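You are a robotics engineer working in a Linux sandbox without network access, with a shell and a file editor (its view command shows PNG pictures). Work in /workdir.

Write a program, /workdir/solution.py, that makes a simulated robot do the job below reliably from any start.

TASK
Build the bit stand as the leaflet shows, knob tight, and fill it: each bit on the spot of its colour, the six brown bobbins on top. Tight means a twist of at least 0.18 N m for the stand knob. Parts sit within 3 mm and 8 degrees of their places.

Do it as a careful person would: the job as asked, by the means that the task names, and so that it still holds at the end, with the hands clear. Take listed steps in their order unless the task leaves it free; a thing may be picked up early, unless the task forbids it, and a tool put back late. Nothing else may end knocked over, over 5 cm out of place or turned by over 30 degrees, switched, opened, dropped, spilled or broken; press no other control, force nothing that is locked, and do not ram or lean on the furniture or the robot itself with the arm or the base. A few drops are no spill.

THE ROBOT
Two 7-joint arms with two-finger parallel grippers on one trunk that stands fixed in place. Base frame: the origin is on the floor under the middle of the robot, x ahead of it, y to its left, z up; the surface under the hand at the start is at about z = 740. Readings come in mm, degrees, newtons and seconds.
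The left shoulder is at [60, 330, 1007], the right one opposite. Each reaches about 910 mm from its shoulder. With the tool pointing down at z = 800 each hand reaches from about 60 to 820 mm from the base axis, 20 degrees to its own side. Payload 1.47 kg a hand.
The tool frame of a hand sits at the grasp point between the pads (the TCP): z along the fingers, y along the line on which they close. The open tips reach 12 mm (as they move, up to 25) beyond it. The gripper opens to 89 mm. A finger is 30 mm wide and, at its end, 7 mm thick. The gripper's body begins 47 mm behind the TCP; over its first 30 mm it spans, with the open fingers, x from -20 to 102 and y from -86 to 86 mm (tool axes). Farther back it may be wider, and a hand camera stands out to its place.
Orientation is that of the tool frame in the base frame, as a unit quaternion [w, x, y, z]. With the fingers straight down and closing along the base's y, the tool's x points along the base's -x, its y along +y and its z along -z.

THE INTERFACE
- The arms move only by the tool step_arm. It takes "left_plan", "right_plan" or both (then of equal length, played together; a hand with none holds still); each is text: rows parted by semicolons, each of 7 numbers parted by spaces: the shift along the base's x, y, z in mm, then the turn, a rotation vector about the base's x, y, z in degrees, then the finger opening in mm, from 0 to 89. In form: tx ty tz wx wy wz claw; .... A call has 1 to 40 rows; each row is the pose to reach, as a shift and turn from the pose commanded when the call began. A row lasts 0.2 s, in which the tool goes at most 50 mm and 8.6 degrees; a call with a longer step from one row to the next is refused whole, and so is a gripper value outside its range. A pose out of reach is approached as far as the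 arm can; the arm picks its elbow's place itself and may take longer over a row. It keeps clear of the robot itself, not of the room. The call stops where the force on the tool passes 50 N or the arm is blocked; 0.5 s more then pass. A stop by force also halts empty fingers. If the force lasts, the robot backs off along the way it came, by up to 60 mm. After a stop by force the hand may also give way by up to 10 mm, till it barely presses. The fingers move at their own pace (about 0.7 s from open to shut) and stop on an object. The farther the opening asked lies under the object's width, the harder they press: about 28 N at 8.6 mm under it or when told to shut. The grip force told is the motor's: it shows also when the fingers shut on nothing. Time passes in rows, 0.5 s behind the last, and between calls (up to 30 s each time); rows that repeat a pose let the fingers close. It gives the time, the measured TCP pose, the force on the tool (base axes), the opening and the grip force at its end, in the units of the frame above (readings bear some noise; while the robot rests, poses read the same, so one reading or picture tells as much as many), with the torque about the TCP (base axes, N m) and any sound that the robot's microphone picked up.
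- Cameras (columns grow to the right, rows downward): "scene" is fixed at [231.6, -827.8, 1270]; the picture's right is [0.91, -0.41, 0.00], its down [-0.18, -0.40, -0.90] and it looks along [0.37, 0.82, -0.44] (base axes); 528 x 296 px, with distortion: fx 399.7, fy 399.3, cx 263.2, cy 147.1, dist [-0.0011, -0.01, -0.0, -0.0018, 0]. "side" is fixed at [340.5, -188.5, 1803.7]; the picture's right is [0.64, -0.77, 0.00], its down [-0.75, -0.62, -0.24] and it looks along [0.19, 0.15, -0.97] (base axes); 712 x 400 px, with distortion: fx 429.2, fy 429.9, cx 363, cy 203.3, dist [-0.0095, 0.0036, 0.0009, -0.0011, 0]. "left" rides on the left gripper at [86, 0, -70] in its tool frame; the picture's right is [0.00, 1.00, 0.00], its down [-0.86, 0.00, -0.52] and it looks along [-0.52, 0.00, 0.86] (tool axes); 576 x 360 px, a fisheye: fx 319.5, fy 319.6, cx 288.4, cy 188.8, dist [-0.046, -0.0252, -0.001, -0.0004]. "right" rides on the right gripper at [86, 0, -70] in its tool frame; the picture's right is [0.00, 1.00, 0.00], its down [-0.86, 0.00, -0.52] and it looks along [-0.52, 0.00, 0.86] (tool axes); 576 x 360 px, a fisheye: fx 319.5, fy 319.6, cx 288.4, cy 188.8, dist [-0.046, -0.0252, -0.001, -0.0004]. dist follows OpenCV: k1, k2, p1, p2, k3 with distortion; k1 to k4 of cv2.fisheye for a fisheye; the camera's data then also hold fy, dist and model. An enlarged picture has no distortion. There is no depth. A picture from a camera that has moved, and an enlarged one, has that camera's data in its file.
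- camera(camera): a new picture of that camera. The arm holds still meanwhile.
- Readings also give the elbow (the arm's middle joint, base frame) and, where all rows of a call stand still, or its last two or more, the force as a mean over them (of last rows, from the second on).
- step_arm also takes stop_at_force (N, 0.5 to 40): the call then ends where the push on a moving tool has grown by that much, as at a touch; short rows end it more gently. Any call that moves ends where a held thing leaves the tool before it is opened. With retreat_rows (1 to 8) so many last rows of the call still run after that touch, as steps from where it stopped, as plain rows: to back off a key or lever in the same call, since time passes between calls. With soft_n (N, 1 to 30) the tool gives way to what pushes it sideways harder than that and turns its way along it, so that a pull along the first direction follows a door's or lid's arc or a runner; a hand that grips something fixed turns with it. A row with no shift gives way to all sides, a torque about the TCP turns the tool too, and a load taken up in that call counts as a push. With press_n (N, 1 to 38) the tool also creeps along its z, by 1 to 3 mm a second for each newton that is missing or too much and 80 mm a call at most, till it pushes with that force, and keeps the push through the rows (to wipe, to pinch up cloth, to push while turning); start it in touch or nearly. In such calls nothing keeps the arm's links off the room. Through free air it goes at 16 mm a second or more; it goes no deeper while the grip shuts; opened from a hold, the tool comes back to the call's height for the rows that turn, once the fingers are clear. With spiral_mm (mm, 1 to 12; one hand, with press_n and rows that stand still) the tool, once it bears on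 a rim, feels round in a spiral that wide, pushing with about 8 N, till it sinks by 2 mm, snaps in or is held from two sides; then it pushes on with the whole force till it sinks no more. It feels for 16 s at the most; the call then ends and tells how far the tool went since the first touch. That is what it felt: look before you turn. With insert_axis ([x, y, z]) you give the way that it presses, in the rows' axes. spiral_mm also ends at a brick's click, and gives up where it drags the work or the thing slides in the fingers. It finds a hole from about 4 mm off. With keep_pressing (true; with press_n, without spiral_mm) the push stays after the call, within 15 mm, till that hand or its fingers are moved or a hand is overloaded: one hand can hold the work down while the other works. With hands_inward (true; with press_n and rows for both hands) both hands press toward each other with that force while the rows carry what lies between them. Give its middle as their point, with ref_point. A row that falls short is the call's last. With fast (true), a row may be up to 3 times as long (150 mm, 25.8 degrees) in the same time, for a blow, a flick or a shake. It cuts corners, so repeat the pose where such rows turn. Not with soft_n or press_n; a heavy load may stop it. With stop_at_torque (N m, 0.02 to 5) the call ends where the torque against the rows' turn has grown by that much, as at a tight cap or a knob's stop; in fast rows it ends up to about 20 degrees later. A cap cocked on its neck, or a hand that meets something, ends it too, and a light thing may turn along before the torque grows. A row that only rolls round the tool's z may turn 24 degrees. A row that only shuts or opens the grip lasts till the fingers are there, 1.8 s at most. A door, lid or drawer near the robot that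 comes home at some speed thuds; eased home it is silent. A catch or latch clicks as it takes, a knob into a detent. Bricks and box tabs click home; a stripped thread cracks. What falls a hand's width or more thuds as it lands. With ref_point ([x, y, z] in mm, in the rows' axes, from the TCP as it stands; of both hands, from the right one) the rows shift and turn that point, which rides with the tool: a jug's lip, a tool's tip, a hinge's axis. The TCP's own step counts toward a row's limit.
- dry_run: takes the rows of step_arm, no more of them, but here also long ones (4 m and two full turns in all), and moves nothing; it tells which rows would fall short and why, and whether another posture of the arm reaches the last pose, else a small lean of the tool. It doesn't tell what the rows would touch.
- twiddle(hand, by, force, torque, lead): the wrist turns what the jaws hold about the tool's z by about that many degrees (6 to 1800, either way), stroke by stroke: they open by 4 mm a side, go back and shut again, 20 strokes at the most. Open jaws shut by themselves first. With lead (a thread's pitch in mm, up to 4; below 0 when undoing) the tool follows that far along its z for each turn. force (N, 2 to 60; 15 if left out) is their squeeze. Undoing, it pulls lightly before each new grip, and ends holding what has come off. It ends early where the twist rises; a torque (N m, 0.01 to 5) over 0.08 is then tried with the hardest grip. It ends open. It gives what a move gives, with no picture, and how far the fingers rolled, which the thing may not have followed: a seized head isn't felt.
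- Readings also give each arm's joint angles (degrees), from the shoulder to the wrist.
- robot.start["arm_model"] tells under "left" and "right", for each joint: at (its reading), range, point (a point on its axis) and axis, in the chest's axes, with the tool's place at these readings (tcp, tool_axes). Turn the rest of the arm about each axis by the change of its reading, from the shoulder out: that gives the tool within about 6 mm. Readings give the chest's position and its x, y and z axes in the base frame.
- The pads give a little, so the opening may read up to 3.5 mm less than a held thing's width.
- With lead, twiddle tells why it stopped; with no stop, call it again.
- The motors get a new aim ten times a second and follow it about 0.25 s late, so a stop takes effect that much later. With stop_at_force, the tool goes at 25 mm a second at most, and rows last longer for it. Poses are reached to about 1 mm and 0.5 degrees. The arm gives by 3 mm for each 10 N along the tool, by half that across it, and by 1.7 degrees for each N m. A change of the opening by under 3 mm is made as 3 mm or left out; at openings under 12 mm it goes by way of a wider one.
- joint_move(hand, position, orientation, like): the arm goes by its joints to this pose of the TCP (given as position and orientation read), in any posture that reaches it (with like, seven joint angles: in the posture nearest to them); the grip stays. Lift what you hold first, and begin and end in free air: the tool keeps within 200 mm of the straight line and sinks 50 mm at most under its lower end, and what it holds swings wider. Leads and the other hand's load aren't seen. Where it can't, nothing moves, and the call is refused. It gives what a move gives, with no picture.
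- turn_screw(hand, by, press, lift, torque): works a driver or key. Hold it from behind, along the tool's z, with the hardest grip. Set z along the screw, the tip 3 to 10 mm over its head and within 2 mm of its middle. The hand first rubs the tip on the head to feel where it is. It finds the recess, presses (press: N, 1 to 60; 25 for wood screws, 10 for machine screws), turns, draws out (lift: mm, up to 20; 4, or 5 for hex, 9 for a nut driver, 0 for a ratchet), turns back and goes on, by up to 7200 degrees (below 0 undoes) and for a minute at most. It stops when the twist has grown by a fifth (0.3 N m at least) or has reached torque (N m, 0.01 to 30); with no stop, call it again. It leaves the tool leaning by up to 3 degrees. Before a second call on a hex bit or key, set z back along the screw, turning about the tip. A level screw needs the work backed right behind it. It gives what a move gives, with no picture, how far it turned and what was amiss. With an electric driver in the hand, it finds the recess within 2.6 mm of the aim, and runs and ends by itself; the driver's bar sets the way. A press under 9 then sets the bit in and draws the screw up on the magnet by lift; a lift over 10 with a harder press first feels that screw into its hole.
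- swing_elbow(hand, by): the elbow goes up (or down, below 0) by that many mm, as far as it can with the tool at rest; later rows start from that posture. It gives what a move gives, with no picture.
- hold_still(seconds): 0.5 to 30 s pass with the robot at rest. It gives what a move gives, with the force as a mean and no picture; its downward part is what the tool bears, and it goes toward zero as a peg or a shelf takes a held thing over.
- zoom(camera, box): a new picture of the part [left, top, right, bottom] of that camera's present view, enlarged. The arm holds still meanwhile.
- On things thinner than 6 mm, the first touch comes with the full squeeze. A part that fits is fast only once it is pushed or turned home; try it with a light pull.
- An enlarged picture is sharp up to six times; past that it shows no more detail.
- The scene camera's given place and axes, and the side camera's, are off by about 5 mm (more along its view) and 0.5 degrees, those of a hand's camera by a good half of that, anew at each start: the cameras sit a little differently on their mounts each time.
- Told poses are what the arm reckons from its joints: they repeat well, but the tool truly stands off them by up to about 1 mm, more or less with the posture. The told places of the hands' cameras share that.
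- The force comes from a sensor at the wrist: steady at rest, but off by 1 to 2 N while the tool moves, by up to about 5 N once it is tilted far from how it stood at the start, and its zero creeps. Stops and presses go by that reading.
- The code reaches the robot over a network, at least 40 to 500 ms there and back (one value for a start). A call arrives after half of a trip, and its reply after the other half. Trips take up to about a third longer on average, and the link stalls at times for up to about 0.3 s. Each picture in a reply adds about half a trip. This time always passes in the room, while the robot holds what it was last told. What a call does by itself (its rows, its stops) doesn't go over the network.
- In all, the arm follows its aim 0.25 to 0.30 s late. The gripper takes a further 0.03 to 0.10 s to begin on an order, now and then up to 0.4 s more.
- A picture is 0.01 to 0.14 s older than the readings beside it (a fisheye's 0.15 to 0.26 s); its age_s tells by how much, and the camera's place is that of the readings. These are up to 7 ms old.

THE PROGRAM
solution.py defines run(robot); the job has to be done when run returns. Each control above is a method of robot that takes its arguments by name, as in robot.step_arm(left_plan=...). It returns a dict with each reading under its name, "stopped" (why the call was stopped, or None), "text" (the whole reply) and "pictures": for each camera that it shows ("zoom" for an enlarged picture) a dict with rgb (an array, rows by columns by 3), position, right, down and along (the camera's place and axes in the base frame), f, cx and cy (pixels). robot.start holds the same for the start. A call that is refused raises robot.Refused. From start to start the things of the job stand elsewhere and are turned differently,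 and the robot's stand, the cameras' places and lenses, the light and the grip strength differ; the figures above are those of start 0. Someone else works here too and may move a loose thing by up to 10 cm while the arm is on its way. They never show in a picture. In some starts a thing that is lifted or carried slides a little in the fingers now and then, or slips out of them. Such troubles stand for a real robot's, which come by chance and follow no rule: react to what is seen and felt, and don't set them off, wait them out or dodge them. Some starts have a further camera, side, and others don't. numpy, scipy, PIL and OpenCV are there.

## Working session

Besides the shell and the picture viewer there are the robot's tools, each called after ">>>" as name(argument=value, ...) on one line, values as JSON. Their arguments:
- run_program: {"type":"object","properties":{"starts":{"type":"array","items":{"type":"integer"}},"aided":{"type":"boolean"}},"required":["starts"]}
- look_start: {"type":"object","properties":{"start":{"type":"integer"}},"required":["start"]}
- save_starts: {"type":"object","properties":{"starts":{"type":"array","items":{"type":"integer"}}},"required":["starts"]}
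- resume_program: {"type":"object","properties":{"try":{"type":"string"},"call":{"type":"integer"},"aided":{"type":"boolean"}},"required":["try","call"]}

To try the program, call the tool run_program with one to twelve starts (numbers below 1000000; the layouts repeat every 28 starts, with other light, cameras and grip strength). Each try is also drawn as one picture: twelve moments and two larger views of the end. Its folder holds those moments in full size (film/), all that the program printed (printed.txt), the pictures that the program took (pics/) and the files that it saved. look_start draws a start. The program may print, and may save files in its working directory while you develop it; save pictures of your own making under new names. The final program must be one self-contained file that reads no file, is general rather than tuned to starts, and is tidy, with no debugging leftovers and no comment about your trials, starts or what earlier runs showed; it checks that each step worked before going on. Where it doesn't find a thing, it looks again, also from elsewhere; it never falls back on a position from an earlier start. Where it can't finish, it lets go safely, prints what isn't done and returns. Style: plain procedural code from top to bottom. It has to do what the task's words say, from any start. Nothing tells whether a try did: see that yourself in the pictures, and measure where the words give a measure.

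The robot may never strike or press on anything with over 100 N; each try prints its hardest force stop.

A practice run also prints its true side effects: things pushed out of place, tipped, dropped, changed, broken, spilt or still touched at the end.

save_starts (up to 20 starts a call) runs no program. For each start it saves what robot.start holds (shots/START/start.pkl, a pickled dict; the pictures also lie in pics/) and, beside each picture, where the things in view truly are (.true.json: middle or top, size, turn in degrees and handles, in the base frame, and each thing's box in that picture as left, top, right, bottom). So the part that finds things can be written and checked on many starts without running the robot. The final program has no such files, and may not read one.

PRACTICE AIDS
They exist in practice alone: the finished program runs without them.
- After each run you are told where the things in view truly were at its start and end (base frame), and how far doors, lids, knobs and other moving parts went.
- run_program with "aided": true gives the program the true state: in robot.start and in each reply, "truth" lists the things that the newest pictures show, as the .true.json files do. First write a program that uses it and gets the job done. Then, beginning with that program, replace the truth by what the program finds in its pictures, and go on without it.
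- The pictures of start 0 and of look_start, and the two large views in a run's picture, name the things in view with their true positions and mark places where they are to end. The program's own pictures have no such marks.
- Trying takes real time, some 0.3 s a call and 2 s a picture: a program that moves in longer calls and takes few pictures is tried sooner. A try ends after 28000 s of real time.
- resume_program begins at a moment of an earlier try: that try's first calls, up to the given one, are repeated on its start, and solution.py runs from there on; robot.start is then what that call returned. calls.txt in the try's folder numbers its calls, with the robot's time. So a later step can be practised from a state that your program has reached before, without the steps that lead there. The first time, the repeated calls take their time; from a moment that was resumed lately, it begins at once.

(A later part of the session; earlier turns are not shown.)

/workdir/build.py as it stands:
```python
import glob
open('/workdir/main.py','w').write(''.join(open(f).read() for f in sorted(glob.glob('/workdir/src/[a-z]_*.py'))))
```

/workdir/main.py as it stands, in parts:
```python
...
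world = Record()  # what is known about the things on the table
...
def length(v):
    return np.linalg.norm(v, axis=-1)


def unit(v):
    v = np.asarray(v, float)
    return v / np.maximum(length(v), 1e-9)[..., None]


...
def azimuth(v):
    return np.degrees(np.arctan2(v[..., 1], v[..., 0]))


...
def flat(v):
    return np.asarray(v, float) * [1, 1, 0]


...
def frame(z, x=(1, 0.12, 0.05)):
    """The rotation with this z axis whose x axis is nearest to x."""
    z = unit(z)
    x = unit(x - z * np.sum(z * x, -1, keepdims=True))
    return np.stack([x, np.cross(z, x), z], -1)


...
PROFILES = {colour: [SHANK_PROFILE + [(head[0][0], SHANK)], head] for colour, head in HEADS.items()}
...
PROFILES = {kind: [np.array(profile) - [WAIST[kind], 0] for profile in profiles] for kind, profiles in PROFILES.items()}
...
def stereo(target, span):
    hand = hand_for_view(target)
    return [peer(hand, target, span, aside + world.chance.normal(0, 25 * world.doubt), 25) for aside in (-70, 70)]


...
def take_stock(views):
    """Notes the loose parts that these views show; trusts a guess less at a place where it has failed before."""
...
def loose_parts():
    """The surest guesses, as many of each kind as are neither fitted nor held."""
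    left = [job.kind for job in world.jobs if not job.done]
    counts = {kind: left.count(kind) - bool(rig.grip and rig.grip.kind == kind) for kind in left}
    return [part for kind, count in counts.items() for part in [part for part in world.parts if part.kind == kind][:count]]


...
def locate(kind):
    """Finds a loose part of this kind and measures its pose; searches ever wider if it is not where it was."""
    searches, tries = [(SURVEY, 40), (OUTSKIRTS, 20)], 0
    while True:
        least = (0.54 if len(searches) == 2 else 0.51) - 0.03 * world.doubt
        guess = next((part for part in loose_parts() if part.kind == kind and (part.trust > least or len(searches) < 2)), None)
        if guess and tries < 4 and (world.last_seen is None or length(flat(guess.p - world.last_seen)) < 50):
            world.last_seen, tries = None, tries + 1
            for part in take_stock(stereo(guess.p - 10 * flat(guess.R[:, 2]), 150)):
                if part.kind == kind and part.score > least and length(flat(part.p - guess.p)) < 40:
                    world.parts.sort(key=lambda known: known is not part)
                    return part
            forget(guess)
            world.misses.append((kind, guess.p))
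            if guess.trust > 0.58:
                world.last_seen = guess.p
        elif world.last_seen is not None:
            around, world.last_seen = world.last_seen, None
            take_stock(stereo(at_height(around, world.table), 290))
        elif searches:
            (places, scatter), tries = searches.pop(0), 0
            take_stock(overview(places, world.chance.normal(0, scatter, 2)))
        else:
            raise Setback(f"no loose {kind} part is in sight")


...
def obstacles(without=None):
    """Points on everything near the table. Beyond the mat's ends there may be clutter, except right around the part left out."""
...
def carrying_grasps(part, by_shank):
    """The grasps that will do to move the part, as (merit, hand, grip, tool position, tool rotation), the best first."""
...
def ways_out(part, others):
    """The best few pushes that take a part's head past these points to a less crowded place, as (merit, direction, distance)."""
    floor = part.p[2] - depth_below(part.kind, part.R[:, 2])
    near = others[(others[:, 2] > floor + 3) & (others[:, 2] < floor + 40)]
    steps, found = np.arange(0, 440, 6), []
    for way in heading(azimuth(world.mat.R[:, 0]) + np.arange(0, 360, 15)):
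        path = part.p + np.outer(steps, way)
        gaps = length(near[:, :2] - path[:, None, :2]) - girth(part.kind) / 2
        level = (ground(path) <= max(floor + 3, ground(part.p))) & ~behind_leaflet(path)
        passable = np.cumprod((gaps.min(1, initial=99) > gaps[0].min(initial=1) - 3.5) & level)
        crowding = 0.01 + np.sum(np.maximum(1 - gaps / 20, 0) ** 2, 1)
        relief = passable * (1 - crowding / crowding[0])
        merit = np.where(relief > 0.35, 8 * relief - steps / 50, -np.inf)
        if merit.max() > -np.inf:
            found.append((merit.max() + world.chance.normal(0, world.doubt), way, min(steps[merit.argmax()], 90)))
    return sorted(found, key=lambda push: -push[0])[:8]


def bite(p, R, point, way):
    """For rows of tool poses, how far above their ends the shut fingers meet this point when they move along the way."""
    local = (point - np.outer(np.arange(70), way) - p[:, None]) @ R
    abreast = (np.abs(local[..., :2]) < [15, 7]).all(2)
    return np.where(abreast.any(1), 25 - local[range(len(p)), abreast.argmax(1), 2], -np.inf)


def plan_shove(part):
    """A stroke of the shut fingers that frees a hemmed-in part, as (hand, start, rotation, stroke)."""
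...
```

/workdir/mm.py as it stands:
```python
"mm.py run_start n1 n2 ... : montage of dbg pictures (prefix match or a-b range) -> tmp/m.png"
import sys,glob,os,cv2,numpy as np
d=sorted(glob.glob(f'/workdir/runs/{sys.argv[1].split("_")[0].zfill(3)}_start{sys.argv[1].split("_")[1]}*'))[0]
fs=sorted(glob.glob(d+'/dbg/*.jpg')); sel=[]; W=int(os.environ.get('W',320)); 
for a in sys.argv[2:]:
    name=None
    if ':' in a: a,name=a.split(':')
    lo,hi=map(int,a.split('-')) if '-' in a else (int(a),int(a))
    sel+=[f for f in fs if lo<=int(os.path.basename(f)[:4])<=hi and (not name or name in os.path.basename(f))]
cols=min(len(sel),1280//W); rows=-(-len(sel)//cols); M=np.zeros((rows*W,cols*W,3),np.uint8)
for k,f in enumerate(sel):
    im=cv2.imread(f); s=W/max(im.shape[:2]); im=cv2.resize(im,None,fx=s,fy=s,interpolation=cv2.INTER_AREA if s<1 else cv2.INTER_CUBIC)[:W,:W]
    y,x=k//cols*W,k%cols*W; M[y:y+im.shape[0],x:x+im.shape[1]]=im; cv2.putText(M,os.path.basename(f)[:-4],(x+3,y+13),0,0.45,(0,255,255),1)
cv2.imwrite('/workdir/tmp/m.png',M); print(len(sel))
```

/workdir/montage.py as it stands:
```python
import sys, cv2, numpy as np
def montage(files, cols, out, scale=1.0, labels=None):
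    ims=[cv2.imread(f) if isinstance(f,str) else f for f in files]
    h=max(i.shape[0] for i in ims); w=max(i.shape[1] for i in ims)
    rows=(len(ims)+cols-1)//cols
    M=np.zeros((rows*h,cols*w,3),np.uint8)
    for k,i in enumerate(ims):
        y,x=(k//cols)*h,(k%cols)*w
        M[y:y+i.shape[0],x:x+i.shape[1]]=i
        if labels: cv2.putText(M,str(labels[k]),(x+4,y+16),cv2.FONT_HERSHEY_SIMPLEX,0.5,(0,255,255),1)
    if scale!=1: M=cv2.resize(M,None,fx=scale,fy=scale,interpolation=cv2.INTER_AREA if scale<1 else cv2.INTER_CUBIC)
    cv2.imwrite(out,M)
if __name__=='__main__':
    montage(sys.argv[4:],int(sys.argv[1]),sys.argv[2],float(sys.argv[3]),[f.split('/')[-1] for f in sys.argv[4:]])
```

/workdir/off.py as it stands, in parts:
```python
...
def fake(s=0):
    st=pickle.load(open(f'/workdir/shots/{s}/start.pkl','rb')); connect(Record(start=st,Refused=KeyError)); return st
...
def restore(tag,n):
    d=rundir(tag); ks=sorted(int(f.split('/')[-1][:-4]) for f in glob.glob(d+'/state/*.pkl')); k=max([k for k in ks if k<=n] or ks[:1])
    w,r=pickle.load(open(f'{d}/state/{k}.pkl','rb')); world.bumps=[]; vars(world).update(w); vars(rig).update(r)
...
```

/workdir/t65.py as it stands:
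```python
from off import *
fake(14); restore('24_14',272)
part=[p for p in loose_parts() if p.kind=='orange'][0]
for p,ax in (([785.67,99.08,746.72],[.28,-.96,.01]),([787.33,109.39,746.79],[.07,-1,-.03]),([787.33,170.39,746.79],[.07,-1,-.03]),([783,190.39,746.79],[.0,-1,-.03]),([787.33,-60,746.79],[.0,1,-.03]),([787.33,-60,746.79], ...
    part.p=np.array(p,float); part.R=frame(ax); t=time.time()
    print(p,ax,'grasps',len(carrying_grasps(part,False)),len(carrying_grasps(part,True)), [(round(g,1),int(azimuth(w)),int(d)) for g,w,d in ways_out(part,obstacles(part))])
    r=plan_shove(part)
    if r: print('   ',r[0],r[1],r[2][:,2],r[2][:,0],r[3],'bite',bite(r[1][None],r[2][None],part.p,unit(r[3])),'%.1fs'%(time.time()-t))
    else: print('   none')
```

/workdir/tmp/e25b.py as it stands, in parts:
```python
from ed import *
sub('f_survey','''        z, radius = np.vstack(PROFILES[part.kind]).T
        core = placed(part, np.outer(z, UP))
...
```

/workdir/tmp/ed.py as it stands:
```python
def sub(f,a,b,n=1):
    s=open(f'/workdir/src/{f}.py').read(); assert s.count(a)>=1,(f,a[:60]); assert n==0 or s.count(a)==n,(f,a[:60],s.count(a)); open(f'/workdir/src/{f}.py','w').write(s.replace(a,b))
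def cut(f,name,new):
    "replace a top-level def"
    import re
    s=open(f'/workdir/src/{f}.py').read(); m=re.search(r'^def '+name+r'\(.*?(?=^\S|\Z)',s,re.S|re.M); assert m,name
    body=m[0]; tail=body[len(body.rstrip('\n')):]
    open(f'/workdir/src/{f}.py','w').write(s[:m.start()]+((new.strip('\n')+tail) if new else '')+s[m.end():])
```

```bash
cd /workdir; cat src/h_act.py src/i_job.py
```

```text
# ---------------------------------------------------------------- picking up and putting down

HOVER = 32.0  # height above a grasp from which the part is measured once more
KNOB_TORQUE = 0.26  # N m
AIMS = (-0.6, -0.6, -0.6, -2.0, 0.8, -1.3, 0.1)  # beyond a socket's middle, along the line of sight, for one push after another


def aligned(R, axis, wanted):
    """The rotation R, turned by the least amount that brings the axis onto the wanted one."""
    return Rotation.align_vectors([wanted], [axis])[0].as_matrix() @ R


def angle_between(one, another):
    return np.degrees(np.arccos(np.clip(one @ another, -1, 1)))


def look_at(hand, part):
    middle = part.p - 16 * part.R[:, 2] * (part.kind not in ("spacer", "knob"))
    return look(hand, middle, 130 if part.kind == "tier" else 72)


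def ready(hand, width):
    rise(hand)
    set_claw(hand, width)


def hover_over(part, hand, grip, p, R):
    """Brings the open hand over a grasp and measures the part from there."""
    ready(hand, grip.width + 2 * FINGER_GAP)
    travel(hand, p + HOVER * way_up(R), R)
    if (R @ grip.R)[:, 2] @ part.R[:, 2] < 0:
        part = changed(part, R=part.R @ turn([180, 0, 0]))
    view = look_at(hand, part)

    def measured(guess, shifts, tilt):
        return refit([view], guess, np.vstack([freedom(shifts), tilting(guess, tilt)]))
    near, far = measured(part, (2.5, 2.5, 0), 2.5), measured(part, (3, 3, 1.5), 10)
    settle(far)
    seen = measured(far, (2, 2, 0), 2) if far.score > near.score + 0.08 else measured(near, (1, 1, 0), 1)
    if seen.score < 0.4 or length(seen.p - part.p) > 10:
        raise Setback(f"the {part.kind} part is not where it was")
    return seen


def take_hold(part, hand, grip):
    """From just above the part: lowers the hand around it and grips it."""
    R = pose(hand)[1]
    R = aligned(R, R @ grip.R[:, 2], part.R[:, 2])
    p = part.p - R @ grip.p
    glide(hand, p + HOVER * way_up(R), R)
    feel_down(hand, (pose(hand)[0] - p) @ way_up(R), up=way_up(R))
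    held = within(*pose(hand), part)
    if not on_pads(placed(held, grip.touch)) or pose(hand)[0][2] > p[2] + 5:
        bump(hand)
    held.p[1] = -held.R[1] @ grip.touch
    set_claw(hand, 0)
    rig.grip = changed(grip, hand=hand, p=held.p, R=held.R)


def on_pads(point):
    return abs(point[0]) < 15.5 and point[2] < 24


def comes_away(hand, idle):
    """Lifts the held part a little. If the stand hangs on it, by the load over the idle one, sets that down again."""
    nudge(hand, 8 * UP)
    free = load(hand) < idle + 1.5
    if not free:
        feel_down(hand, 12, force=9, stride=1)
    return free


def pick(part, hand, grip):
    idle = load(hand)
    take_hold(part, hand, grip)
    if on_stand(part) and not comes_away(hand, idle):
        release()
        raise Surprise(f"the {part.kind} part is stuck in the stand")
    nudge(hand, 50 * way_up(pose(hand)[1]))
    check_grip()


def held_part(view=None):
    return out_of(*((view.tcp, view.tool) if view else pose(rig.grip.hand)), rig.grip)


def lower_end(part):
    return part.p - WAIST[part.kind] * part.R[:, 2]


def mouth_of(seat):
    return lower_end(seat) + (SOCKET_HEIGHT - SOCKET_FLOOR) * UP


def held_tip():
    return lower_end(held_part())


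def still_held():
    return opening(rig.grip.hand) > rig.grip.width - 7


def side_view():
    """The parked hand's view of the held part, lined up by the holding fingers, and the finger that stands before the part."""
    hand = rig.grip.hand
    p, R = pose(hand)
    view = look(open_wide(other(hand)), p + 20 * R[:, 2], 120, wait=0)
    facing = R[:, 1] @ unit(view.eye - p)
    far, near = [points for points, _ in finger_shape(opening(hand))[2:]][::1 if facing > 0 else -1]
    seen, _, score = fit([view], [(far, 1), (near, 2)], p, R, freedom((3, 3, 0), axes=frame(p - view.eye)))
    if abs(facing) > 0.4 and score > 0.35:
        return changed(view, eye=view.eye + p - seen), near @ R.T + p
    return None, None


def check_grip(view=None, side=None, finger=None, screens=()):
    """Makes sure that the part is still in the fingers, and measures how it sits there.
    The hand's own view tells little along its line of sight; for that there is the side view."""
    grip = rig.grip
    if not still_held():
        raise Setback(f"the {grip.kind} part is not in the fingers")
    view = view or look_at(grip.hand, held_part())
    part, shape = held_part(view), None
    if not grip.touch.any() and grip.kind in HEADS:
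        limit = np.array([99, opening(grip.hand) / 2, 99])  # the pads sink into the head
        shape = [((np.clip(placed(grip, points), -limit, limit) - grip.p) @ grip.R, rank) for points, rank in SHAPES[grip.kind]]
    tilts = freedom(turns=(3, 1, 3), axes=view.tool)
    seen = refit([view], part, np.vstack([freedom((1.2, 1.2, 0), axes=frame(part.p - view.eye)), tilts]), screens, shape)
    slid = refit([view], part, across_sight(view, part, 3.5, 9, 3), screens, shape)
    if slid.score > seen.score + 0.12:
        seen = slid
    if seen.score < 0.3:
        raise Setback(f"the {grip.kind} part is not to be seen in the fingers")
    if side:
        turned = refit([side], seen, freedom((1.5, 0, 1.5), (0, 6, 0), view.tool), [finger])
        both = refit([view, side], turned, freedom((1, 0.5, 1), (1, 1, 1), view.tool), [finger], shape)
        if turned.score > 0.35 and both.score > seen.score - 0.1:
            seen = both
    held = within(view.tcp, view.tool, seen)
    rig.grip = changed(grip, p=held.p, R=held.R)


def sight_tip(views):
    """Finds the end of the held bit's shank by the edges that two views have in common there, and tilts the grip to suit."""
    grip, ends = rig.grip, np.arange(-3, 3.01, 0.1)

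    def clarity(spots, normals):
        marks = []
        for view in views:
            part = held_part(view)
            axes = frame(lower_end(part) - view.eye, -part.R[:, 2])[:, :2].T
            points = lower_end(part) + (spots + ends[:, None, None] * [1, 0]) @ axes
            jump = length(np.subtract(*(seen_at(view, points + step * normals @ axes) for step in (0.3, -0.3))))
            marks.append(jump / (jump + 0.1))
        return np.sqrt(np.prod(marks, 0))

    def flanks(start, end):
        left, right = (clarity(np.linspace([start, k * SHANK], [end, k * SHANK], 9), np.array([0, k])).mean(1) for k in (-1, 1))
        return np.sqrt(left * right)
    around = heading(np.arange(-60, 61, 20))[:, :2]
    cap = np.exp(np.log(clarity(1.4 * around - [1.15, 0], around) + 0.03).mean(1))
    merit = cap + flanks(-2.6, -1) - 0.6 * flanks(0.6, 2.2) - 0.015 * ends ** 2
    surplus, sight = ends[merit.argmax()], unit(lower_end(grip) - CAMERA_AT)
    if merit.max() > 1.05 and abs(surplus) > 0.35:
        tilt = np.degrees(surplus / WAIST[grip.kind] / max(-sight @ grip.R[:, 2], 0.4))
        rig.grip = changed(grip, R=turn(tilt * unit(np.cross(grip.R[:, 2], sight))) @ grip.R)


def release():
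    """Opens the fingers a little; gives the part as it was let go."""
    part = held_part()
    rig.grip, world.last_seen = None, part.p
    set_claw(part.hand, part.width + 2 * FINGER_GAP)
    return part


def put_down(hands):
    """Lays the held part on a free place, so that one of these hands can pick it up for fitting."""
    hand = rig.grip.hand
    for _ in range(3):
        merit, p, R = best_resting(hand, resting_places(held_part(), hands), rig.grip)
        if merit == -np.inf:
            break
        try:
            travel(hand, p + 15 * UP, R)
            if feel_down(hand, 17, force=2) > 7:
                part = release()
                world.parts.insert(0, Record(kind=part.kind, p=part.p, R=part.R, trust=0.9))
                nudge(hand, 35 * way_up(R))
                return rise(hand)
        except Surprise:
            find_stand()
        world.snags.append(p + R @ rig.grip.p)
    raise Setback(f"the {rig.grip.kind} part cannot be put down as it is held")


def shove(part, hand, p, R, stroke):
    ready(hand, 0)
    travel(hand, p, R)
    play(hand, rows_to(hand, p + stroke, stride=4), stop_at_force=4)
    world.last_seen = part.p = part.p + flat(pose(hand)[0] - p) - 6 * unit(stroke)
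    nudge(hand, -3 * unit(stroke))
    rise(hand)


def let_go():
    """After a setback: sets down what a hand may still hold, and takes the hands up."""
    rig.busy = None
    if rig.grip and still_held():
        hand = rig.grip.hand
        try:
            put_down(HANDS)
        except Setback as setback:
            print("setting it down as it is:", setback)
    if rig.grip and still_held():
        try:
            travel(hand, at_height(free_spots(held_part())[0][0], world.table + 130), pose(hand)[1])
        except Setback as setback:
            print("setting it down right here:", setback)
        feel_down(hand, pose(hand)[0][2] - world.table - 15, force=2)
        release()
    if rig.grip:
        world.last_seen, rig.grip = pose(rig.grip.hand)[0], None
    for hand in sorted(HANDS, key=lambda hand: -pose(hand)[0][2]):
        rise(hand)


# ---------------------------------------------------------------- fitting parts to the stand

def upright_at(point, R, tolerance=0.0):
    """The tool pose, near the rotation R, that holds the part upright with its lower end at this point."""
    axis = R @ rig.grip.R[:, 2]
    if angle_between(axis, UP) > tolerance:
        R = aligned(R, axis, UP)
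    return point - R @ lower_end(rig.grip), R


def steer(point, **options):
    """Takes the held part's lower end to a point nearby."""
    hand = rig.grip.hand
    p, R = upright_at(point, pose(hand)[1], 1.5)
    if length(turn_between(pose(hand)[1], R)) > 10:
        raise Surprise(f"the {rig.grip.kind} part has turned in the fingers")
    glide(hand, p, R, **options)


def screens_in(view, but=None):
    parts = [part for part in fitted() if part.kind != but] + ([held_part(view)] if rig.grip else [])
    return [body for part in parts for body in bodies(part)] + [placed(world.base, ROD_SHAPE[0][0])]


def sight_stand(views, on_tier, base):
    """The base's pose from these views of its sockets or of the tier's, near the given pose."""
    mount, shape = base, BASE_SHAPE
    if on_tier:
        mount, shape = out_of(base.p, base.R, job_of("tier")), SHAPES["tier"]
    screens = screens_in(views[-1], "tier" if on_tier else None)
    p, R, score = fit(views, shape, mount.p, mount.R, freedom((2, 2, 0.8), (0, 0, 1.2)), screens)
    if score < 0.35:
        raise Surprise("the stand is not where it was")
    base = out_of(p, R, within(mount.p, mount.R, base))
    base.R = spin(azimuth(base.R[:, 0]))
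    world.base = changed(base, p=at_height(base.p, world.base.p[2]))
    return base


def bits_before(view, point):
    """The bodies of the fitted bits that are nearer to the camera than this point."""
    distance = length(flat(point - view.eye))
    nearer = [part for part in fitted() if part.kind in HEADS and length(flat(part.p - view.eye)) < distance]
    return [body for part in nearer for body in bodies(part)]


def sight_mouth(view, mouth):
    """A socket's mouth as the view shows it near the given place, or None if it is hidden."""
    ways = freedom((0.7, 0.7, 0), axes=frame(mouth - view.eye))
    screens = bodies(held_part(view)) + bits_before(view, mouth)
    mouth, _, score = fit([view], socket_shape(-SOCKET_HEIGHT * UP), mouth, np.eye(3), ways, screens, (1, 0.3))
    return mouth if score > 0.45 else None


def sight_socket(job):
    """From high over the socket: brings the held bit's tip just over its mouth; gives that mouth and the line of sight."""
    hand, on_tier = rig.grip.hand, job.kind == "brown"
    first = look(hand, mouth_of(seat_of(job)) + 25 * UP, 150)
    check_grip(first, *side_view())
    base = sight_stand([first], on_tier, world.base)
    steer(placed(base, mouth_of(job)) + 6 * UP, stop_at_force=4)
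    view = look(hand, placed(base, mouth_of(job)) + 18 * UP, 80)
    check_grip(view, screens=bits_before(view, held_tip()))
    sight_tip([first, view])
    expected = placed(sight_stand([first, view], on_tier, base), mouth_of(job))
    mouth = sight_mouth(view, expected)
    mouth = expected if mouth is None else mouth
    return mouth, (mouth - view.eye) / length(flat(mouth - view.eye))


def push_in(mouth):
    """Lowers the bit slowly and yieldingly, so that the socket's funnel can guide it; tells how deep its tip got."""
    sunk = (mouth - held_tip())[2]
    for _ in range(4):
        depth, stride = (9, 0.4) if sunk < 5 else (19, 1.2)
        gain = feel_down(rig.grip.hand, depth - sunk, force=9, stride=stride, soft_n=1.5)
        sunk = (mouth - held_tip())[2]
        if not 0.8 < sunk < SOCKET_HEIGHT - 0.5 or gain < 0.3:
            break
    return sunk


def beside_socket(mouth):
    """Whether the held bit is seen to pass behind the socket's far rim or before its brass wall."""
    view = look(rig.grip.hand, mouth, 50)
    mouth = sight_mouth(view, mouth)
    if mouth is None:
        return False
    middle = project(view, mouth + grid([-2.5, 0, 2.5], [-8, -4, 0, 3]).reshape(-1, 2) @ np.array([view.axes[0], UP]))
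    if any(covers(hull(view, body), middle).any() for body in bits_before(view, mouth)):
        return False
    sight = (mouth - view.eye) / length(flat(mouth - view.eye))

    def strips(asides, heights):
        return seen_at(view, mouth + grid(asides, heights) @ np.array([np.cross(UP, sight), UP]))
    rim = np.arange(-1.5 * sight[2], 0.5 - 4.9 * sight[2], 0.1)
    crossing = length((strips([-0.4, 0, 0.4], rim + 0.25) - strips([-0.4, 0, 0.4], rim - 0.25)).mean(0)).max()
    left, centre, right = tint(view, strips([-2.8, 0, 2.8], np.arange(-8, -3.4, 0.5)))[..., 1].mean(1)
    return min(left, right) < -0.35 and (crossing > 0.45 or centre > min(left, right) + 0.35)


def insert_bit(job, R):
    """Steers the held bit's tip over its socket by sight and pushes it home; gives its seat as it was sighted.
    After a miss, the height at which the tip struck tells how far it is off along the line of sight."""
    hand, amends = rig.grip.hand, 0.0
    travel(hand, *upright_at(mouth_of(seat_of(job)) + SIGHTING * UP, R))
    for aim in AIMS:
        mouth, sight = sight_socket(job)
        if length(flat(mouth - held_tip())) < 2.5:
            for _ in range(2):
                if length(flat(mouth + (aim + amends) * sight - held_tip())) > 0.6:
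                    steer(mouth + (aim + amends) * flat(sight) + 4 * UP)
            idle = load(hand)
            sunk = push_in(mouth)
            if (sunk > 5 and not beside_socket(mouth)) or not comes_away(hand, idle):
                return changed(job, p=mouth - mouth_of(job) + job.p, R=np.eye(3))
            surplus = sunk - SOCKET_HEIGHT * (sunk > 5)
            amends = np.clip(surplus / -sight[2], -2.5, 2.5) * (abs(surplus) < 2.2)
        nudge(hand, (mouth + SIGHTING * UP - held_tip())[2] * UP)
    raise Setback(f"the {job.name} does not go into its socket")


def find_rod(job, R):
    """Sights the top of the rod from two sides, past the held part; gives where it is."""
    hand, top = rig.grip.hand, world.base.p + ROD_HEIGHT * UP
    p, R = upright_at(top + 22 * UP, R)
    stations = p - unit(flat(R[:, 0])) * (55 if job.kind == "tier" else 10) + np.outer([-50, -25, 0, 25, 50], R[:, 1])
    stations = stations[postures(hand, stations, np.array([R] * 5))[1] > 5][:4]
    if len(stations) < 2:
        raise Setback("the rod cannot be sighted from here")
    travel(hand, stations[0], R)
    views = [look(hand, top - 25 * UP, 90)]
    glide(hand, stations[-1], R)
    views.append(look(hand, top - 25 * UP, 90))
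    parts = [changed(part, p=part.p - world.base.p) for part in fitted() if part.kind in SEATS]
    shape = ROD_SHAPE + [(body, 4) for part in parts for body in bodies(part)[:2]]
    foot, _, score = fit(views, shape, world.base.p, np.eye(3), freedom((2.5, 2.5, 1)), bodies(held_part(views[-1])))
    if score < 0.35:
        raise Surprise("the stand is not where it was")
    world.base.p = at_height(foot, world.base.p[2])
    return foot + ROD_HEIGHT * UP


def set_on_rod(job, R):
    """Brings the held part's hole down over the top of the rod; gives where that top is."""
    top = find_rod(job, R)
    steer(top + 15 * UP)
    check_grip()
    steer(top + 6 * UP)
    if length(flat(top - held_tip())) > 0.5:
        steer(top + 5 * UP)
    feel_down(rig.grip.hand, 20)
    return top


def slide_down_rod(job, R):
    hand, top = rig.grip.hand, set_on_rod(job, R)
    if (top - held_tip())[2] < 5:
        play(hand, np.zeros((2, 6)), press_n=8, spiral_mm=5, insert_axis=[0, 0, -1])
    if (top - held_tip())[2] < 5:
        raise Surprise(f"the {job.name} does not go onto the rod")
    seat = changed(job, p=top - ROD_HEIGHT * UP + job.p, R=held_part().R)
    feel_down(hand, (held_part().p - seat.p)[2] + 2, force=6, soft_n=4)
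    return seat


def run_down(hand, seat):
    """Turns the knob till it stands its torque without giving any more; tells whether it came to that."""
    rig.grip = None
    for _ in range(7):
        reply = command("twiddle", hand=hand, by=1800, force=15, torque=KNOB_TORQUE, lead=THREAD_PITCH)
        rig.claw[hand], seat.p = opening(hand), at_height(pose(hand)[0], seat.p[2])
        if "torque" not in (reply["stopped"] or ""):
            knob = opening(hand) > girth("knob") and seen_in_seat([look_at(hand, seat)], seat)
            if not knob:
                raise Surprise("the knob is not on the rod")
            nudge(hand, np.clip((knob.p - pose(hand)[0])[2] + 13, -5, 0) * UP)
        elif abs(reply["fingers rolled"]) < 10:
            return True
    return False


def tighten(job, seat):
    """Screws the gripped knob tight while the other hand holds the base."""
    hand, helper = rig.grip.hand, other(rig.grip.hand)
    p, R = plan_steadying(helper)
    rig.busy = hand
    ready(helper, 0)
    travel(helper, p - STAND_OFF * R[:, 2], R)
    try:
        glide(helper, p, stop_at_force=4)
        feel_down(helper, 10)
        play(helper, np.zeros((4, 6)), press_n=14, insert_axis=[0, 0, -1], keep_pressing=True)
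        world.stand_known = False
        job.tight = run_down(hand, seat)
    finally:
        nudge(helper, 6 * UP)
        glide(helper, p - STAND_OFF * R[:, 2])
        park(helper)
        rig.busy = None


def screw_on_knob(job, R):
    seat = changed(job, p=set_on_rod(job, R) - ROD_HEIGHT * UP + job.p, R=np.eye(3))
    if abs(rig.grip.p[0]) > 1.5:
        knob = release()
        take_hold(knob, knob.hand, grip_of("knob", 0, 17 * UP))
    tighten(job, seat)
    return seat


def seen_in_seat(views, seat, highest=10):
    """The part as the views show it at its seat or up to this much above, or None if it is not there."""
    ways = np.vstack([freedom((0.6, 0.6, 2.5)), freedom(turns=(1.5, 1.5, 5 * (seat.kind == "tier")))])
    screens = [solid([(-1, 4.9), (SOCKET_HEIGHT, 4.9)]) + lower_end(seat)] * (seat.kind in HEADS)
    screens += [body for part in fitted() if part.step > max(seat.step, 1) for body in bodies(part)]
    fits = [refit(views, changed(seat, p=seat.p + lift * UP), ways, screens) for lift in np.arange(0, highest + 1, 5)]
    seen = max(fits, key=lambda part: part.score)
    borne_out = seen.score > 0.53 or (seen.score > 0.44 and (seat.kind == "tier" or mean_credit(views, seen) > 0.38))
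    return seen if borne_out and length(flat(seen.p - seat.p)) < 3 and seen.p[2] > seat.p[2] - 6 else None


def lined_up(view):
    """The view, shifted so that it shows the base just where that is known to be."""
    seen, _, score = fit([view], BASE_SHAPE, world.base.p, world.base.R, freedom((1.5, 1.5, 0)), screens_in(view))
    return changed(view, eye=view.eye + (world.base.p - seen) * (score > 0.45))


def inspect(job):
    """Looks from above whether the job's part is at or above its seat."""
    seat = seat_of(job)
    highest = ROD_HEIGHT - SEATS[job.kind] if job.kind in SEATS else SOCKET_HEIGHT
    return seen_in_seat([lined_up(view) for view in stereo(seat.p, 170)], seat, highest)


def accept(job, seen, seat):
    """Counts the job as done if its part was seen right down in its seat."""
    job.done = bool(seen) and seen.p[2] < seat.p[2] + 2 and (job.kind != "knob" or job.tight)
    if job.done:
        world.last_seen = None
        if job.kind == "tier":
            turn_tier(seen.R)
    return job.done


def leave_in_seat(job, seat, hand):
    """Lets go of the part and looks whether it sits in its place."""
    if rig.grip:
        release()
    nudge(hand, 25 * UP)
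    seen = seen_in_seat([look_at(hand, seat)], seat)
    rise(hand)
    if not accept(job, seen, seat):
        raise Surprise(f"the {job.name} is not right in its place")


def press_home(job, part, hand, grip):
    """Grips a part that stands high in its place, or a knob that is not tight, and finishes the work."""
    seat = changed(job, p=at_height(part.p, seat_of(job).p[2]), R=part.R)
    take_hold(part, hand, grip)
    try:
        if job.kind == "knob":
            tighten(job, seat)
        else:
            feel_down(hand, (part.p - seat.p)[2] + 7, force=min(9 + 3 * job.setbacks, 20), soft_n=3)
    finally:
        if rig.grip:
            release()
    leave_in_seat(job, seat, hand)


def fit_part(job):
    """Puts the held part in its place on the stand."""
    hand = rig.grip.hand
    way = {"spacer": slide_down_rod, "tier": slide_down_rod, "knob": screw_on_knob}.get(job.kind, insert_bit)
    for attempts_left in (2, 1, 0):
        merit, _, R = best_fitting(hand, job, rig.grip)
        if merit == -np.inf:
            raise Setback(f"the {job.name} cannot be fitted as it is held")
        job.tried = True
        try:
            seat = way(job, R)
        except Surprise as surprise:
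            if not (attempts_left and rig.grip):
                raise
            print(f"{job.name}: {surprise}")
            find_stand()
        else:
            return leave_in_seat(job, seat, hand)




# ---------------------------------------------------------------- the job

MOST_ROUNDS = 18  # for one job


def list_jobs():
    """The leaflet's parts with their steps, each with its pose in the base's own frame."""
    jobs = [Record(kind=colour, name=colour + " bit", step=i // 5, p=BASE_SOCKETS[SPOTS.index(colour)] + SOCKET_FLOOR * UP)
            for i, colour in enumerate(LOWER_BITS)]
    jobs += [Record(kind=kind, name=kind, step=2 + i, p=height * UP) for i, (kind, height) in enumerate(SEATS.items())]
    jobs += [Record(kind="brown", name="brown bobbin", step=5, p=foot + (SEATS["tier"] + SOCKET_FLOOR) * UP)
             for foot in TIER_SOCKETS]
    return [changed(job, p=job.p + WAIST[job.kind] * UP, R=np.eye(3), tried=False, tight=False, done=False, rounds=0, setbacks=0)
            for job in jobs]


def gap_between(one, another):
    ours, theirs = (placed(part, np.vstack(SKINS[part.kind]))[::5] for part in (one, another))
    return length(ours[:, None] - theirs).min()


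def thought_away(jobs, plan):
    """What a plan gives if the parts of these done jobs are thought away."""
    for job in jobs:
        job.done = False
    try:
        return plan()
    finally:
        for job in jobs:
            job.done = True


def lay_aside(part, grasp, job=None):
    """Moves a loose part, or the seated part of a done job, to a free place."""
    seen = hover_over(part, *grasp)
    forget(part)
    if job:
        job.done, job.tried = False, True
    pick(seen, *grasp[:2])
    if job:
        job.tried = False
    put_down(HANDS)
    world.last_seen = None


def fewest_barring(jobs, plan):
    """As few of these done jobs as must be thought away for a plan to succeed, the first ones by preference."""
    if not jobs or not thought_away(jobs, plan):
        return []
    for job in jobs[::-1]:
        rest = [one for one in jobs if one is not job]
        jobs = rest if rest and thought_away(rest, plan) else jobs
    return jobs


def unseat_for(part, ways):
    """For a part that fell onto the stand: takes out one of the seated bits that bar one of these ways; tells whether it did."""
    seated = [job for job in world.jobs if job.done and job.kind in HEADS and seat_of(job).p[2] > part.p[2] - 10]
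    seated = sorted(seated, key=lambda job: gap_between(part, seat_of(job)))[:7]
    for way in ways:
        for job in fewest_barring(seated, way):
            bit = seat_of(job)
            grasp = thought_away([job], lambda: plan_shifting(bit, resting_places(bit, HANDS)))
            if grasp:
                lay_aside(bit, grasp, job)
                return True
    return False


def make_room(part):
    """Frees a hemmed-in part: lays a neighbour aside, or else shoves the part itself."""
    stroke = plan_shove(part)
    ways = [lambda: carrying_grasps(part, by_shank=False),
            lambda: part.kind in HEADS and carrying_grasps(part, by_shank=True),
            lambda: plan_shove(part)]
    if on_stand(part) and unseat_for(part, ways[:1] if stroke else ways):
        return
    for near in sorted((near for near in loose_parts() if near is not part), key=lambda near: gap_between(part, near)):
        grasp = gap_between(part, near) < (15 if stroke else 60) and plan_shifting(near, resting_places(near, HANDS))
        if grasp:
            return lay_aside(near, grasp)
    if not stroke:
        raise Setback(f"the {part.kind} part is hemmed in")
    shove(part, *stroke)


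def work_on(job):
    """One round of a job: its part is fitted, or driven home, or laid out so that it can be gripped for fitting."""
    part = inspect(job) if job.tried else None
    if accept(job, part, seat_of(job)):
        return
    job.tried = bool(part)
    part = part or locate(job.kind)
    for _ in range(3):
        hands, fitting = plan_fitting(part, job)
        if job.tried and not fitting:
            raise Setback(f"the {job.name} cannot be gripped in its place")
        grasp = fitting or plan_shifting(part, resting_places(part, hands))
        if not grasp:
            return make_room(part)
        world.last_seen = part.p
        world.misses.append((part.kind, part.p))
        seen = hover_over(part, *grasp)
        as_planned = length(seen.p - part.p) < 3.5 and abs(seen.R[:, 2] @ part.R[:, 2]) > np.cos(np.radians(8))
        part.p, part.R = seen.p, seen.R
        if as_planned:
            break
    if job.tried:
        return press_home(job, part, *grasp[:2])
    pick(part, *grasp[:2])
    forget(part)
    world.misses.pop()
    if fitting:
        fit_part(job)
    else:
        put_down(hands)


def attempt(action, *arguments, times=3):
    """Repeats an action till it works, each time a little differently; tells whether it did."""
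    for _ in range(times):
        try:
            action(*arguments)
            return True
        except TROUBLES as setback:
            print(setback)
            world.doubt = min(world.doubt + 0.5, 1.5)
    return False


def pursue(job):
    """Works on a job till it is done, or has had three more setbacks while its part is not in the way of the others."""
    world.last_seen, patience = None, job.setbacks + 3
    while not job.done and job.rounds < MOST_ROUNDS:
        if job.setbacks >= patience and not any(part.kind == job.kind and on_stand(part) for part in loose_parts()):
            return
        job.rounds += 1
        world.doubt = min(0.3 * job.setbacks, 1.5)
        try:
            if not world.stand_known:
                find_stand()
            work_on(job)
        except TROUBLES as setback:
            print(f"{job.name}: {setback}")
            job.setbacks += 1
            world.stand_known &= not isinstance(setback, Surprise)
            attempt(let_go)


def do_jobs():
    """Does the jobs step by step, within a step the far places first; one that keeps failing waits for the others of its step."""
    while True:
        step = min((job.step for job in world.jobs if not job.done), default=None)
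        waiting = [job for job in world.jobs if job.step == step and not job.done and job.rounds < MOST_ROUNDS]
        if not waiting:
            return
        pursue(min(waiting, key=lambda job: (job.setbacks // 3, -seat_of(job).p[0])))


def review():
    """Looks the stand over; a bit that is not in its socket is taken up again as a job."""
    world.doubt = 0
    views = [lined_up(view) for view in find_stand()]
    for job in world.jobs:
        if job.done and job.kind in HEADS and not (seen_in_seat(views, seat_of(job), 0) or inspect(job)):
            job.done, job.tried = False, True


def run(robot):
    connect(robot)
    world.jobs, world.parts, world.misses, world.snags, world.bumps = list_jobs(), [], [], [], []
    world.doubt, world.chance, world.stand_known = 0.0, np.random.default_rng(0), True
    if attempt(get_bearings, times=5):
        do_jobs()
        attempt(review)
        do_jobs()
    for hand in HANDS:
        attempt(park, hand)
    for job in world.jobs:
        if not job.done:
            print("not done:", job.name)
```

```bash
cd /workdir; cat > t69.py <<'E'
from off import *
fake(15); restore('27_15',105)
print(world.leaflet.p, world.leaflet.R[:,1], world.mat.p, world.mat.R[:,0], PROFILES['brown'])
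print([(p.kind,p.p) for p in loose_parts() if length(p.p-[781,-177,746])<110])
part=[p for p in loose_parts() if p.kind=='brown'][0]; print(part.p)
for p,ax in (([781.7,-177.6,746.4],[.0,-1,.0]),([781.7,-177.6,746.4],[.0,1,.0]),([785,-177.6,746.4],[.0,-1,.0]),([781.7,-60,746.4],[.0,-1,.0]),([781.7,60,746.4],[.0,1,.0])):
    part.p=np.array(p,float); part.R=frame(ax); t=time.time()
    print(p,ax,'grasps',len(carrying_grasps(part,False)),len(carrying_grasps(part,True)), [(round(g,1),int(azimuth(w)),int(d)) for g,w,d in ways_out(part,obstacles(part))])
    r=plan_shove(part)
    if r: print('   ',r[0],r[1],r[2][:,2],r[2][:,0],r[3],'bite',bite(r[1][None],r[2][None],part.p,unit(r[3])),'%.1fs'%(time.time()-t))
    else: print('   none')
E
python t69.py; W=420 python mm.py 27_15 92-104
```

```text
[794.57 -36.55 739.86] [-0.01  1.    0.  ] [620.85 -40.54 748.86] [ 1. -0.  0.] [array([[-35.5 ,   0.65],
       [-35.1 ,   1.15],
       [-34.3 ,   1.45],
       [ -6.4 ,   1.45]]), array([[-6.4,  6.5],
       [ 6.5,  6.5]])]
[('brown', array([ 781.72, -177.57,  746.41]))]
[ 781.72 -177.57  746.41]
[781.7, -177.6, 746.4] [0.0, -1, 0.0] grasps 0 0 []
   none
[781.7, -177.6, 746.4] [0.0, 1, 0.0] grasps 0 0 []
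   none
[785, -177.6, 746.4] [0.0, -1, 0.0] grasps 0 0 [(np.float64(3.0), -90, 90), (np.float64(-2.5), 89, 90)]
    right [ 778.49 -213.32  771.98] [ 0.33 -0.24 -0.91] [ 0.08  0.97 -0.23] [ 0.13 98.    0.  ] bite [1.68] 1.9s
[781.7, -60, 746.4] [0.0, -1, 0.0] grasps 0 0 [(np.float64(-0.8), 89, 90), (np.float64(-0.9), -90, 90)]
    right [769.59 -31.58 771.82] [ 0.57 -0.   -0.82] [-0. -1. -0.] [ -0.13 -98.     0.  ] bite [-2.79] 2.1s
[781.7, 60, 746.4] [0.0, 1, 0.0] grasps 0 0 [(np.float64(1.8), 89, 90), (np.float64(-2.2), -90, 90)]
   none
3
```

```bash
cd /workdir/tmp; cat > e_a.py <<'E'
from ed import *
sub('g_plan','relief > 0.35','relief > 0.2')
sub('f_survey','''            for part in take_stock(stereo(guess.p - 10 * flat(guess.R[:, 2]), 150)):''',
'''            span = 280 if kind == "tier" and guess.R[2, 2] < 0.9 else 150
            for part in take_stock(stereo(guess.p - 10 * flat(guess.R[:, 2]), span)):''')
E
python e_a.py; cd ..; python build.py; python t69.py; python t65.py
```

```text
[794.57 -36.55 739.86] [-0.01  1.    0.  ] [620.85 -40.54 748.86] [ 1. -0.  0.] [array([[-35.5 ,   0.65],
       [-35.1 ,   1.15],
       [-34.3 ,   1.45],
       [ -6.4 ,   1.45]]), array([[-6.4,  6.5],
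       [ 6.5,  6.5]])]
[('brown', array([ 781.72, -177.57,  746.41]))]
[ 781.72 -177.57  746.41]
[781.7, -177.6, 746.4] [0.0, -1, 0.0] grasps 0 0 [(np.float64(0.3), -90, 84), (np.float64(-4.5), 89, 90)]
    right [ 779.19 -213.32  771.98] [ 0.33 -0.24 -0.91] [ 0.08  0.97 -0.23] [ 0.13 98.    0.  ] bite [3.01] 2.0s
[781.7, -177.6, 746.4] [0.0, 1, 0.0] grasps 0 0 [(np.float64(0.3), -90, 84), (np.float64(-5.0), 89, 90)]
    right [ 779.28 -141.87  771.98] [ 0.33  0.24 -0.91] [ 0.08 -0.97 -0.23] [ -0.12 -92.     0.  ] bite [3.01] 1.8s
[785, -177.6, 746.4] [0.0, -1, 0.0] grasps 0 0 [(np.float64(2.5), -90, 90), (np.float64(1.6), -105, 18), (np.float64(1.4), 164, 6), (np.float64(1.1), -150, 6), (np.float64(-2.8), 89, 90)]
    right [ 778.49 -213.32  771.98] [ 0.33 -0.24 -0.91] [ 0.08  0.97 -0.23] [ 0.13 98.    0.  ] bite [1.68] 3.3s
[781.7, -60, 746.4] [0.0, -1, 0.0] grasps 0 0 [(np.float64(-0.4), -90, 90), (np.float64(-1.5), 89, 90)]
    right [769.59 -31.58 771.82] [ 0.57 -0.   -0.82] [-0. -1. -0.] [ -0.13 -98.     0.  ] bite [-2.79] 2.0s
[781.7, 60, 746.4] [0.0, 1, 0.0] grasps 0 0 [(np.float64(1.1), 89, 90), (np.float64(-1.6), -90, 90)]
   none
[785.67, 99.08, 746.72] [0.28, -0.96, 0.01] grasps 0 0 [(np.float64(4.7), 90, 66), (np.float64(2.7), -179, 6), (np.float64(2.7), -164, 6), (np.float64(2.6), -119, 12), (np.float64(2.6), 165, 6), (np.float64(2.6), -104, 30), (np.float64(2.5), -149, 6), (np.float64(2.5), 120, 12)]
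    left [777.27  56.04 772.28] [ 0.33 -0.24 -0.91] [ 0.08  0.97 -0.23] [-0.11 74.    0.  ] bite [0.86] 4.1s
[787.33, 109.39, 746.79] [0.07, -1, -0.03] grasps 0 0 [(np.float64(5.5), 90, 60), (np.float64(3.6), -134, 12), (np.float64(3.5), -119, 18), (np.float64(3.5), 135, 12), (np.float64(3.4), 120, 18), (np.float64(3.2), -104, 30), (np.float64(3.1), -179, 6), (np.float64(3.1), -164, 6)]
    left [781.68  73.33 770.93] [ 0.34  0.   -0.94] [-0.  1.  0.] [-0.1 68.   0. ] bite [0.36] 4.2s
[787.33, 170.39, 746.79] [0.07, -1, -0.03] grasps 0 0 [(np.float64(7.6), 0, 12), (np.float64(7.6), 15, 12), (np.float64(7.6), 30, 18), (np.float64(7.6), 45, 18), (np.float64(7.4), 60, 24), (np.float64(7.2), -14, 12), (np.float64(6.9), 75, 48), (np.float64(5.4), -29, 12)]
    left [762.28 161.05 779.  ] [ 0.1  -0.59 -0.8 ] [ 0.41 -0.71  0.57] [22.5  13.03  0.  ] bite [-3.2] 4.2s
[783, 190.39, 746.79] [0.0, -1, -0.03] grasps 0 0 [(np.float64(7.6), 0, 18), (np.float64(7.6), -14, 18), (np.float64(7.6), 15, 18), (np.float64(7.5), -29, 18), (np.float64(7.5), 30, 18), (np.float64(7.5), -44, 24), (np.float64(7.5), 45, 24), (np.float64(7.2), 60, 36)]
    left [761.49 179.96 777.95] [ 0.09 -0.33 -0.94] [ 0.24 -0.91  0.34] [25.1   6.77  0.  ] bite [-2.75] 4.5s
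[787.33, -60, 746.79] [0.0, 1, -0.03] grasps 0 0 [(np.float64(2.5), 120, 18), (np.float64(2.2), 105, 24), (np.float64(1.8), 135, 12), (np.float64(1.5), 90, 90), (np.float64(1.3), -89, 90)]
    right [778.8  -16.76 772.28] [ 0.33  0.24 -0.91] [ 0.08 -0.97 -0.23] [  0.14 -98.     0.  ] bite [0.98] 3.1s
[787.33, -60, 746.79] [0.0, -1, -0.03] grasps 0 0 [(np.float64(2.5), 120, 18), (np.float64(2.2), 105, 24), (np.float64(1.8), 135, 12), (np.float64(1.5), 90, 90), (np.float64(1.3), -89, 90)]
    right [779.68 -96.04 770.93] [ 0.34  0.   -0.94] [-0.  1.  0.] [-0.14 98.    0.  ] bite [-0.32] 3.0s
[783, -60, 746.79] [0.0, -1, -0.03] grasps 0 0 [(np.float64(1.9), 105, 18), (np.float64(1.5), 90, 12), (np.float64(1.3), -89, 60)]
    right [ 780.6  -103.25  772.28] [ 0.33 -0.24 -0.91] [ 0.08  0.97 -0.23] [-0.03 20.    0.  ] bite [2.97] 2.1s
[790, -60, 746.79] [0.0, -1, -0.03] grasps 0 0 [(np.float64(3.6), 120, 18), (np.float64(3.5), 135, 12), (np.float64(3.2), 105, 36), (np.float64(2.8), 150, 12), (np.float64(2.7), 165, 6), (np.float64(2.5), -179, 6), (np.float64(2.5), 90, 90), (np.float64(2.3), -164, 6)]
   none
```

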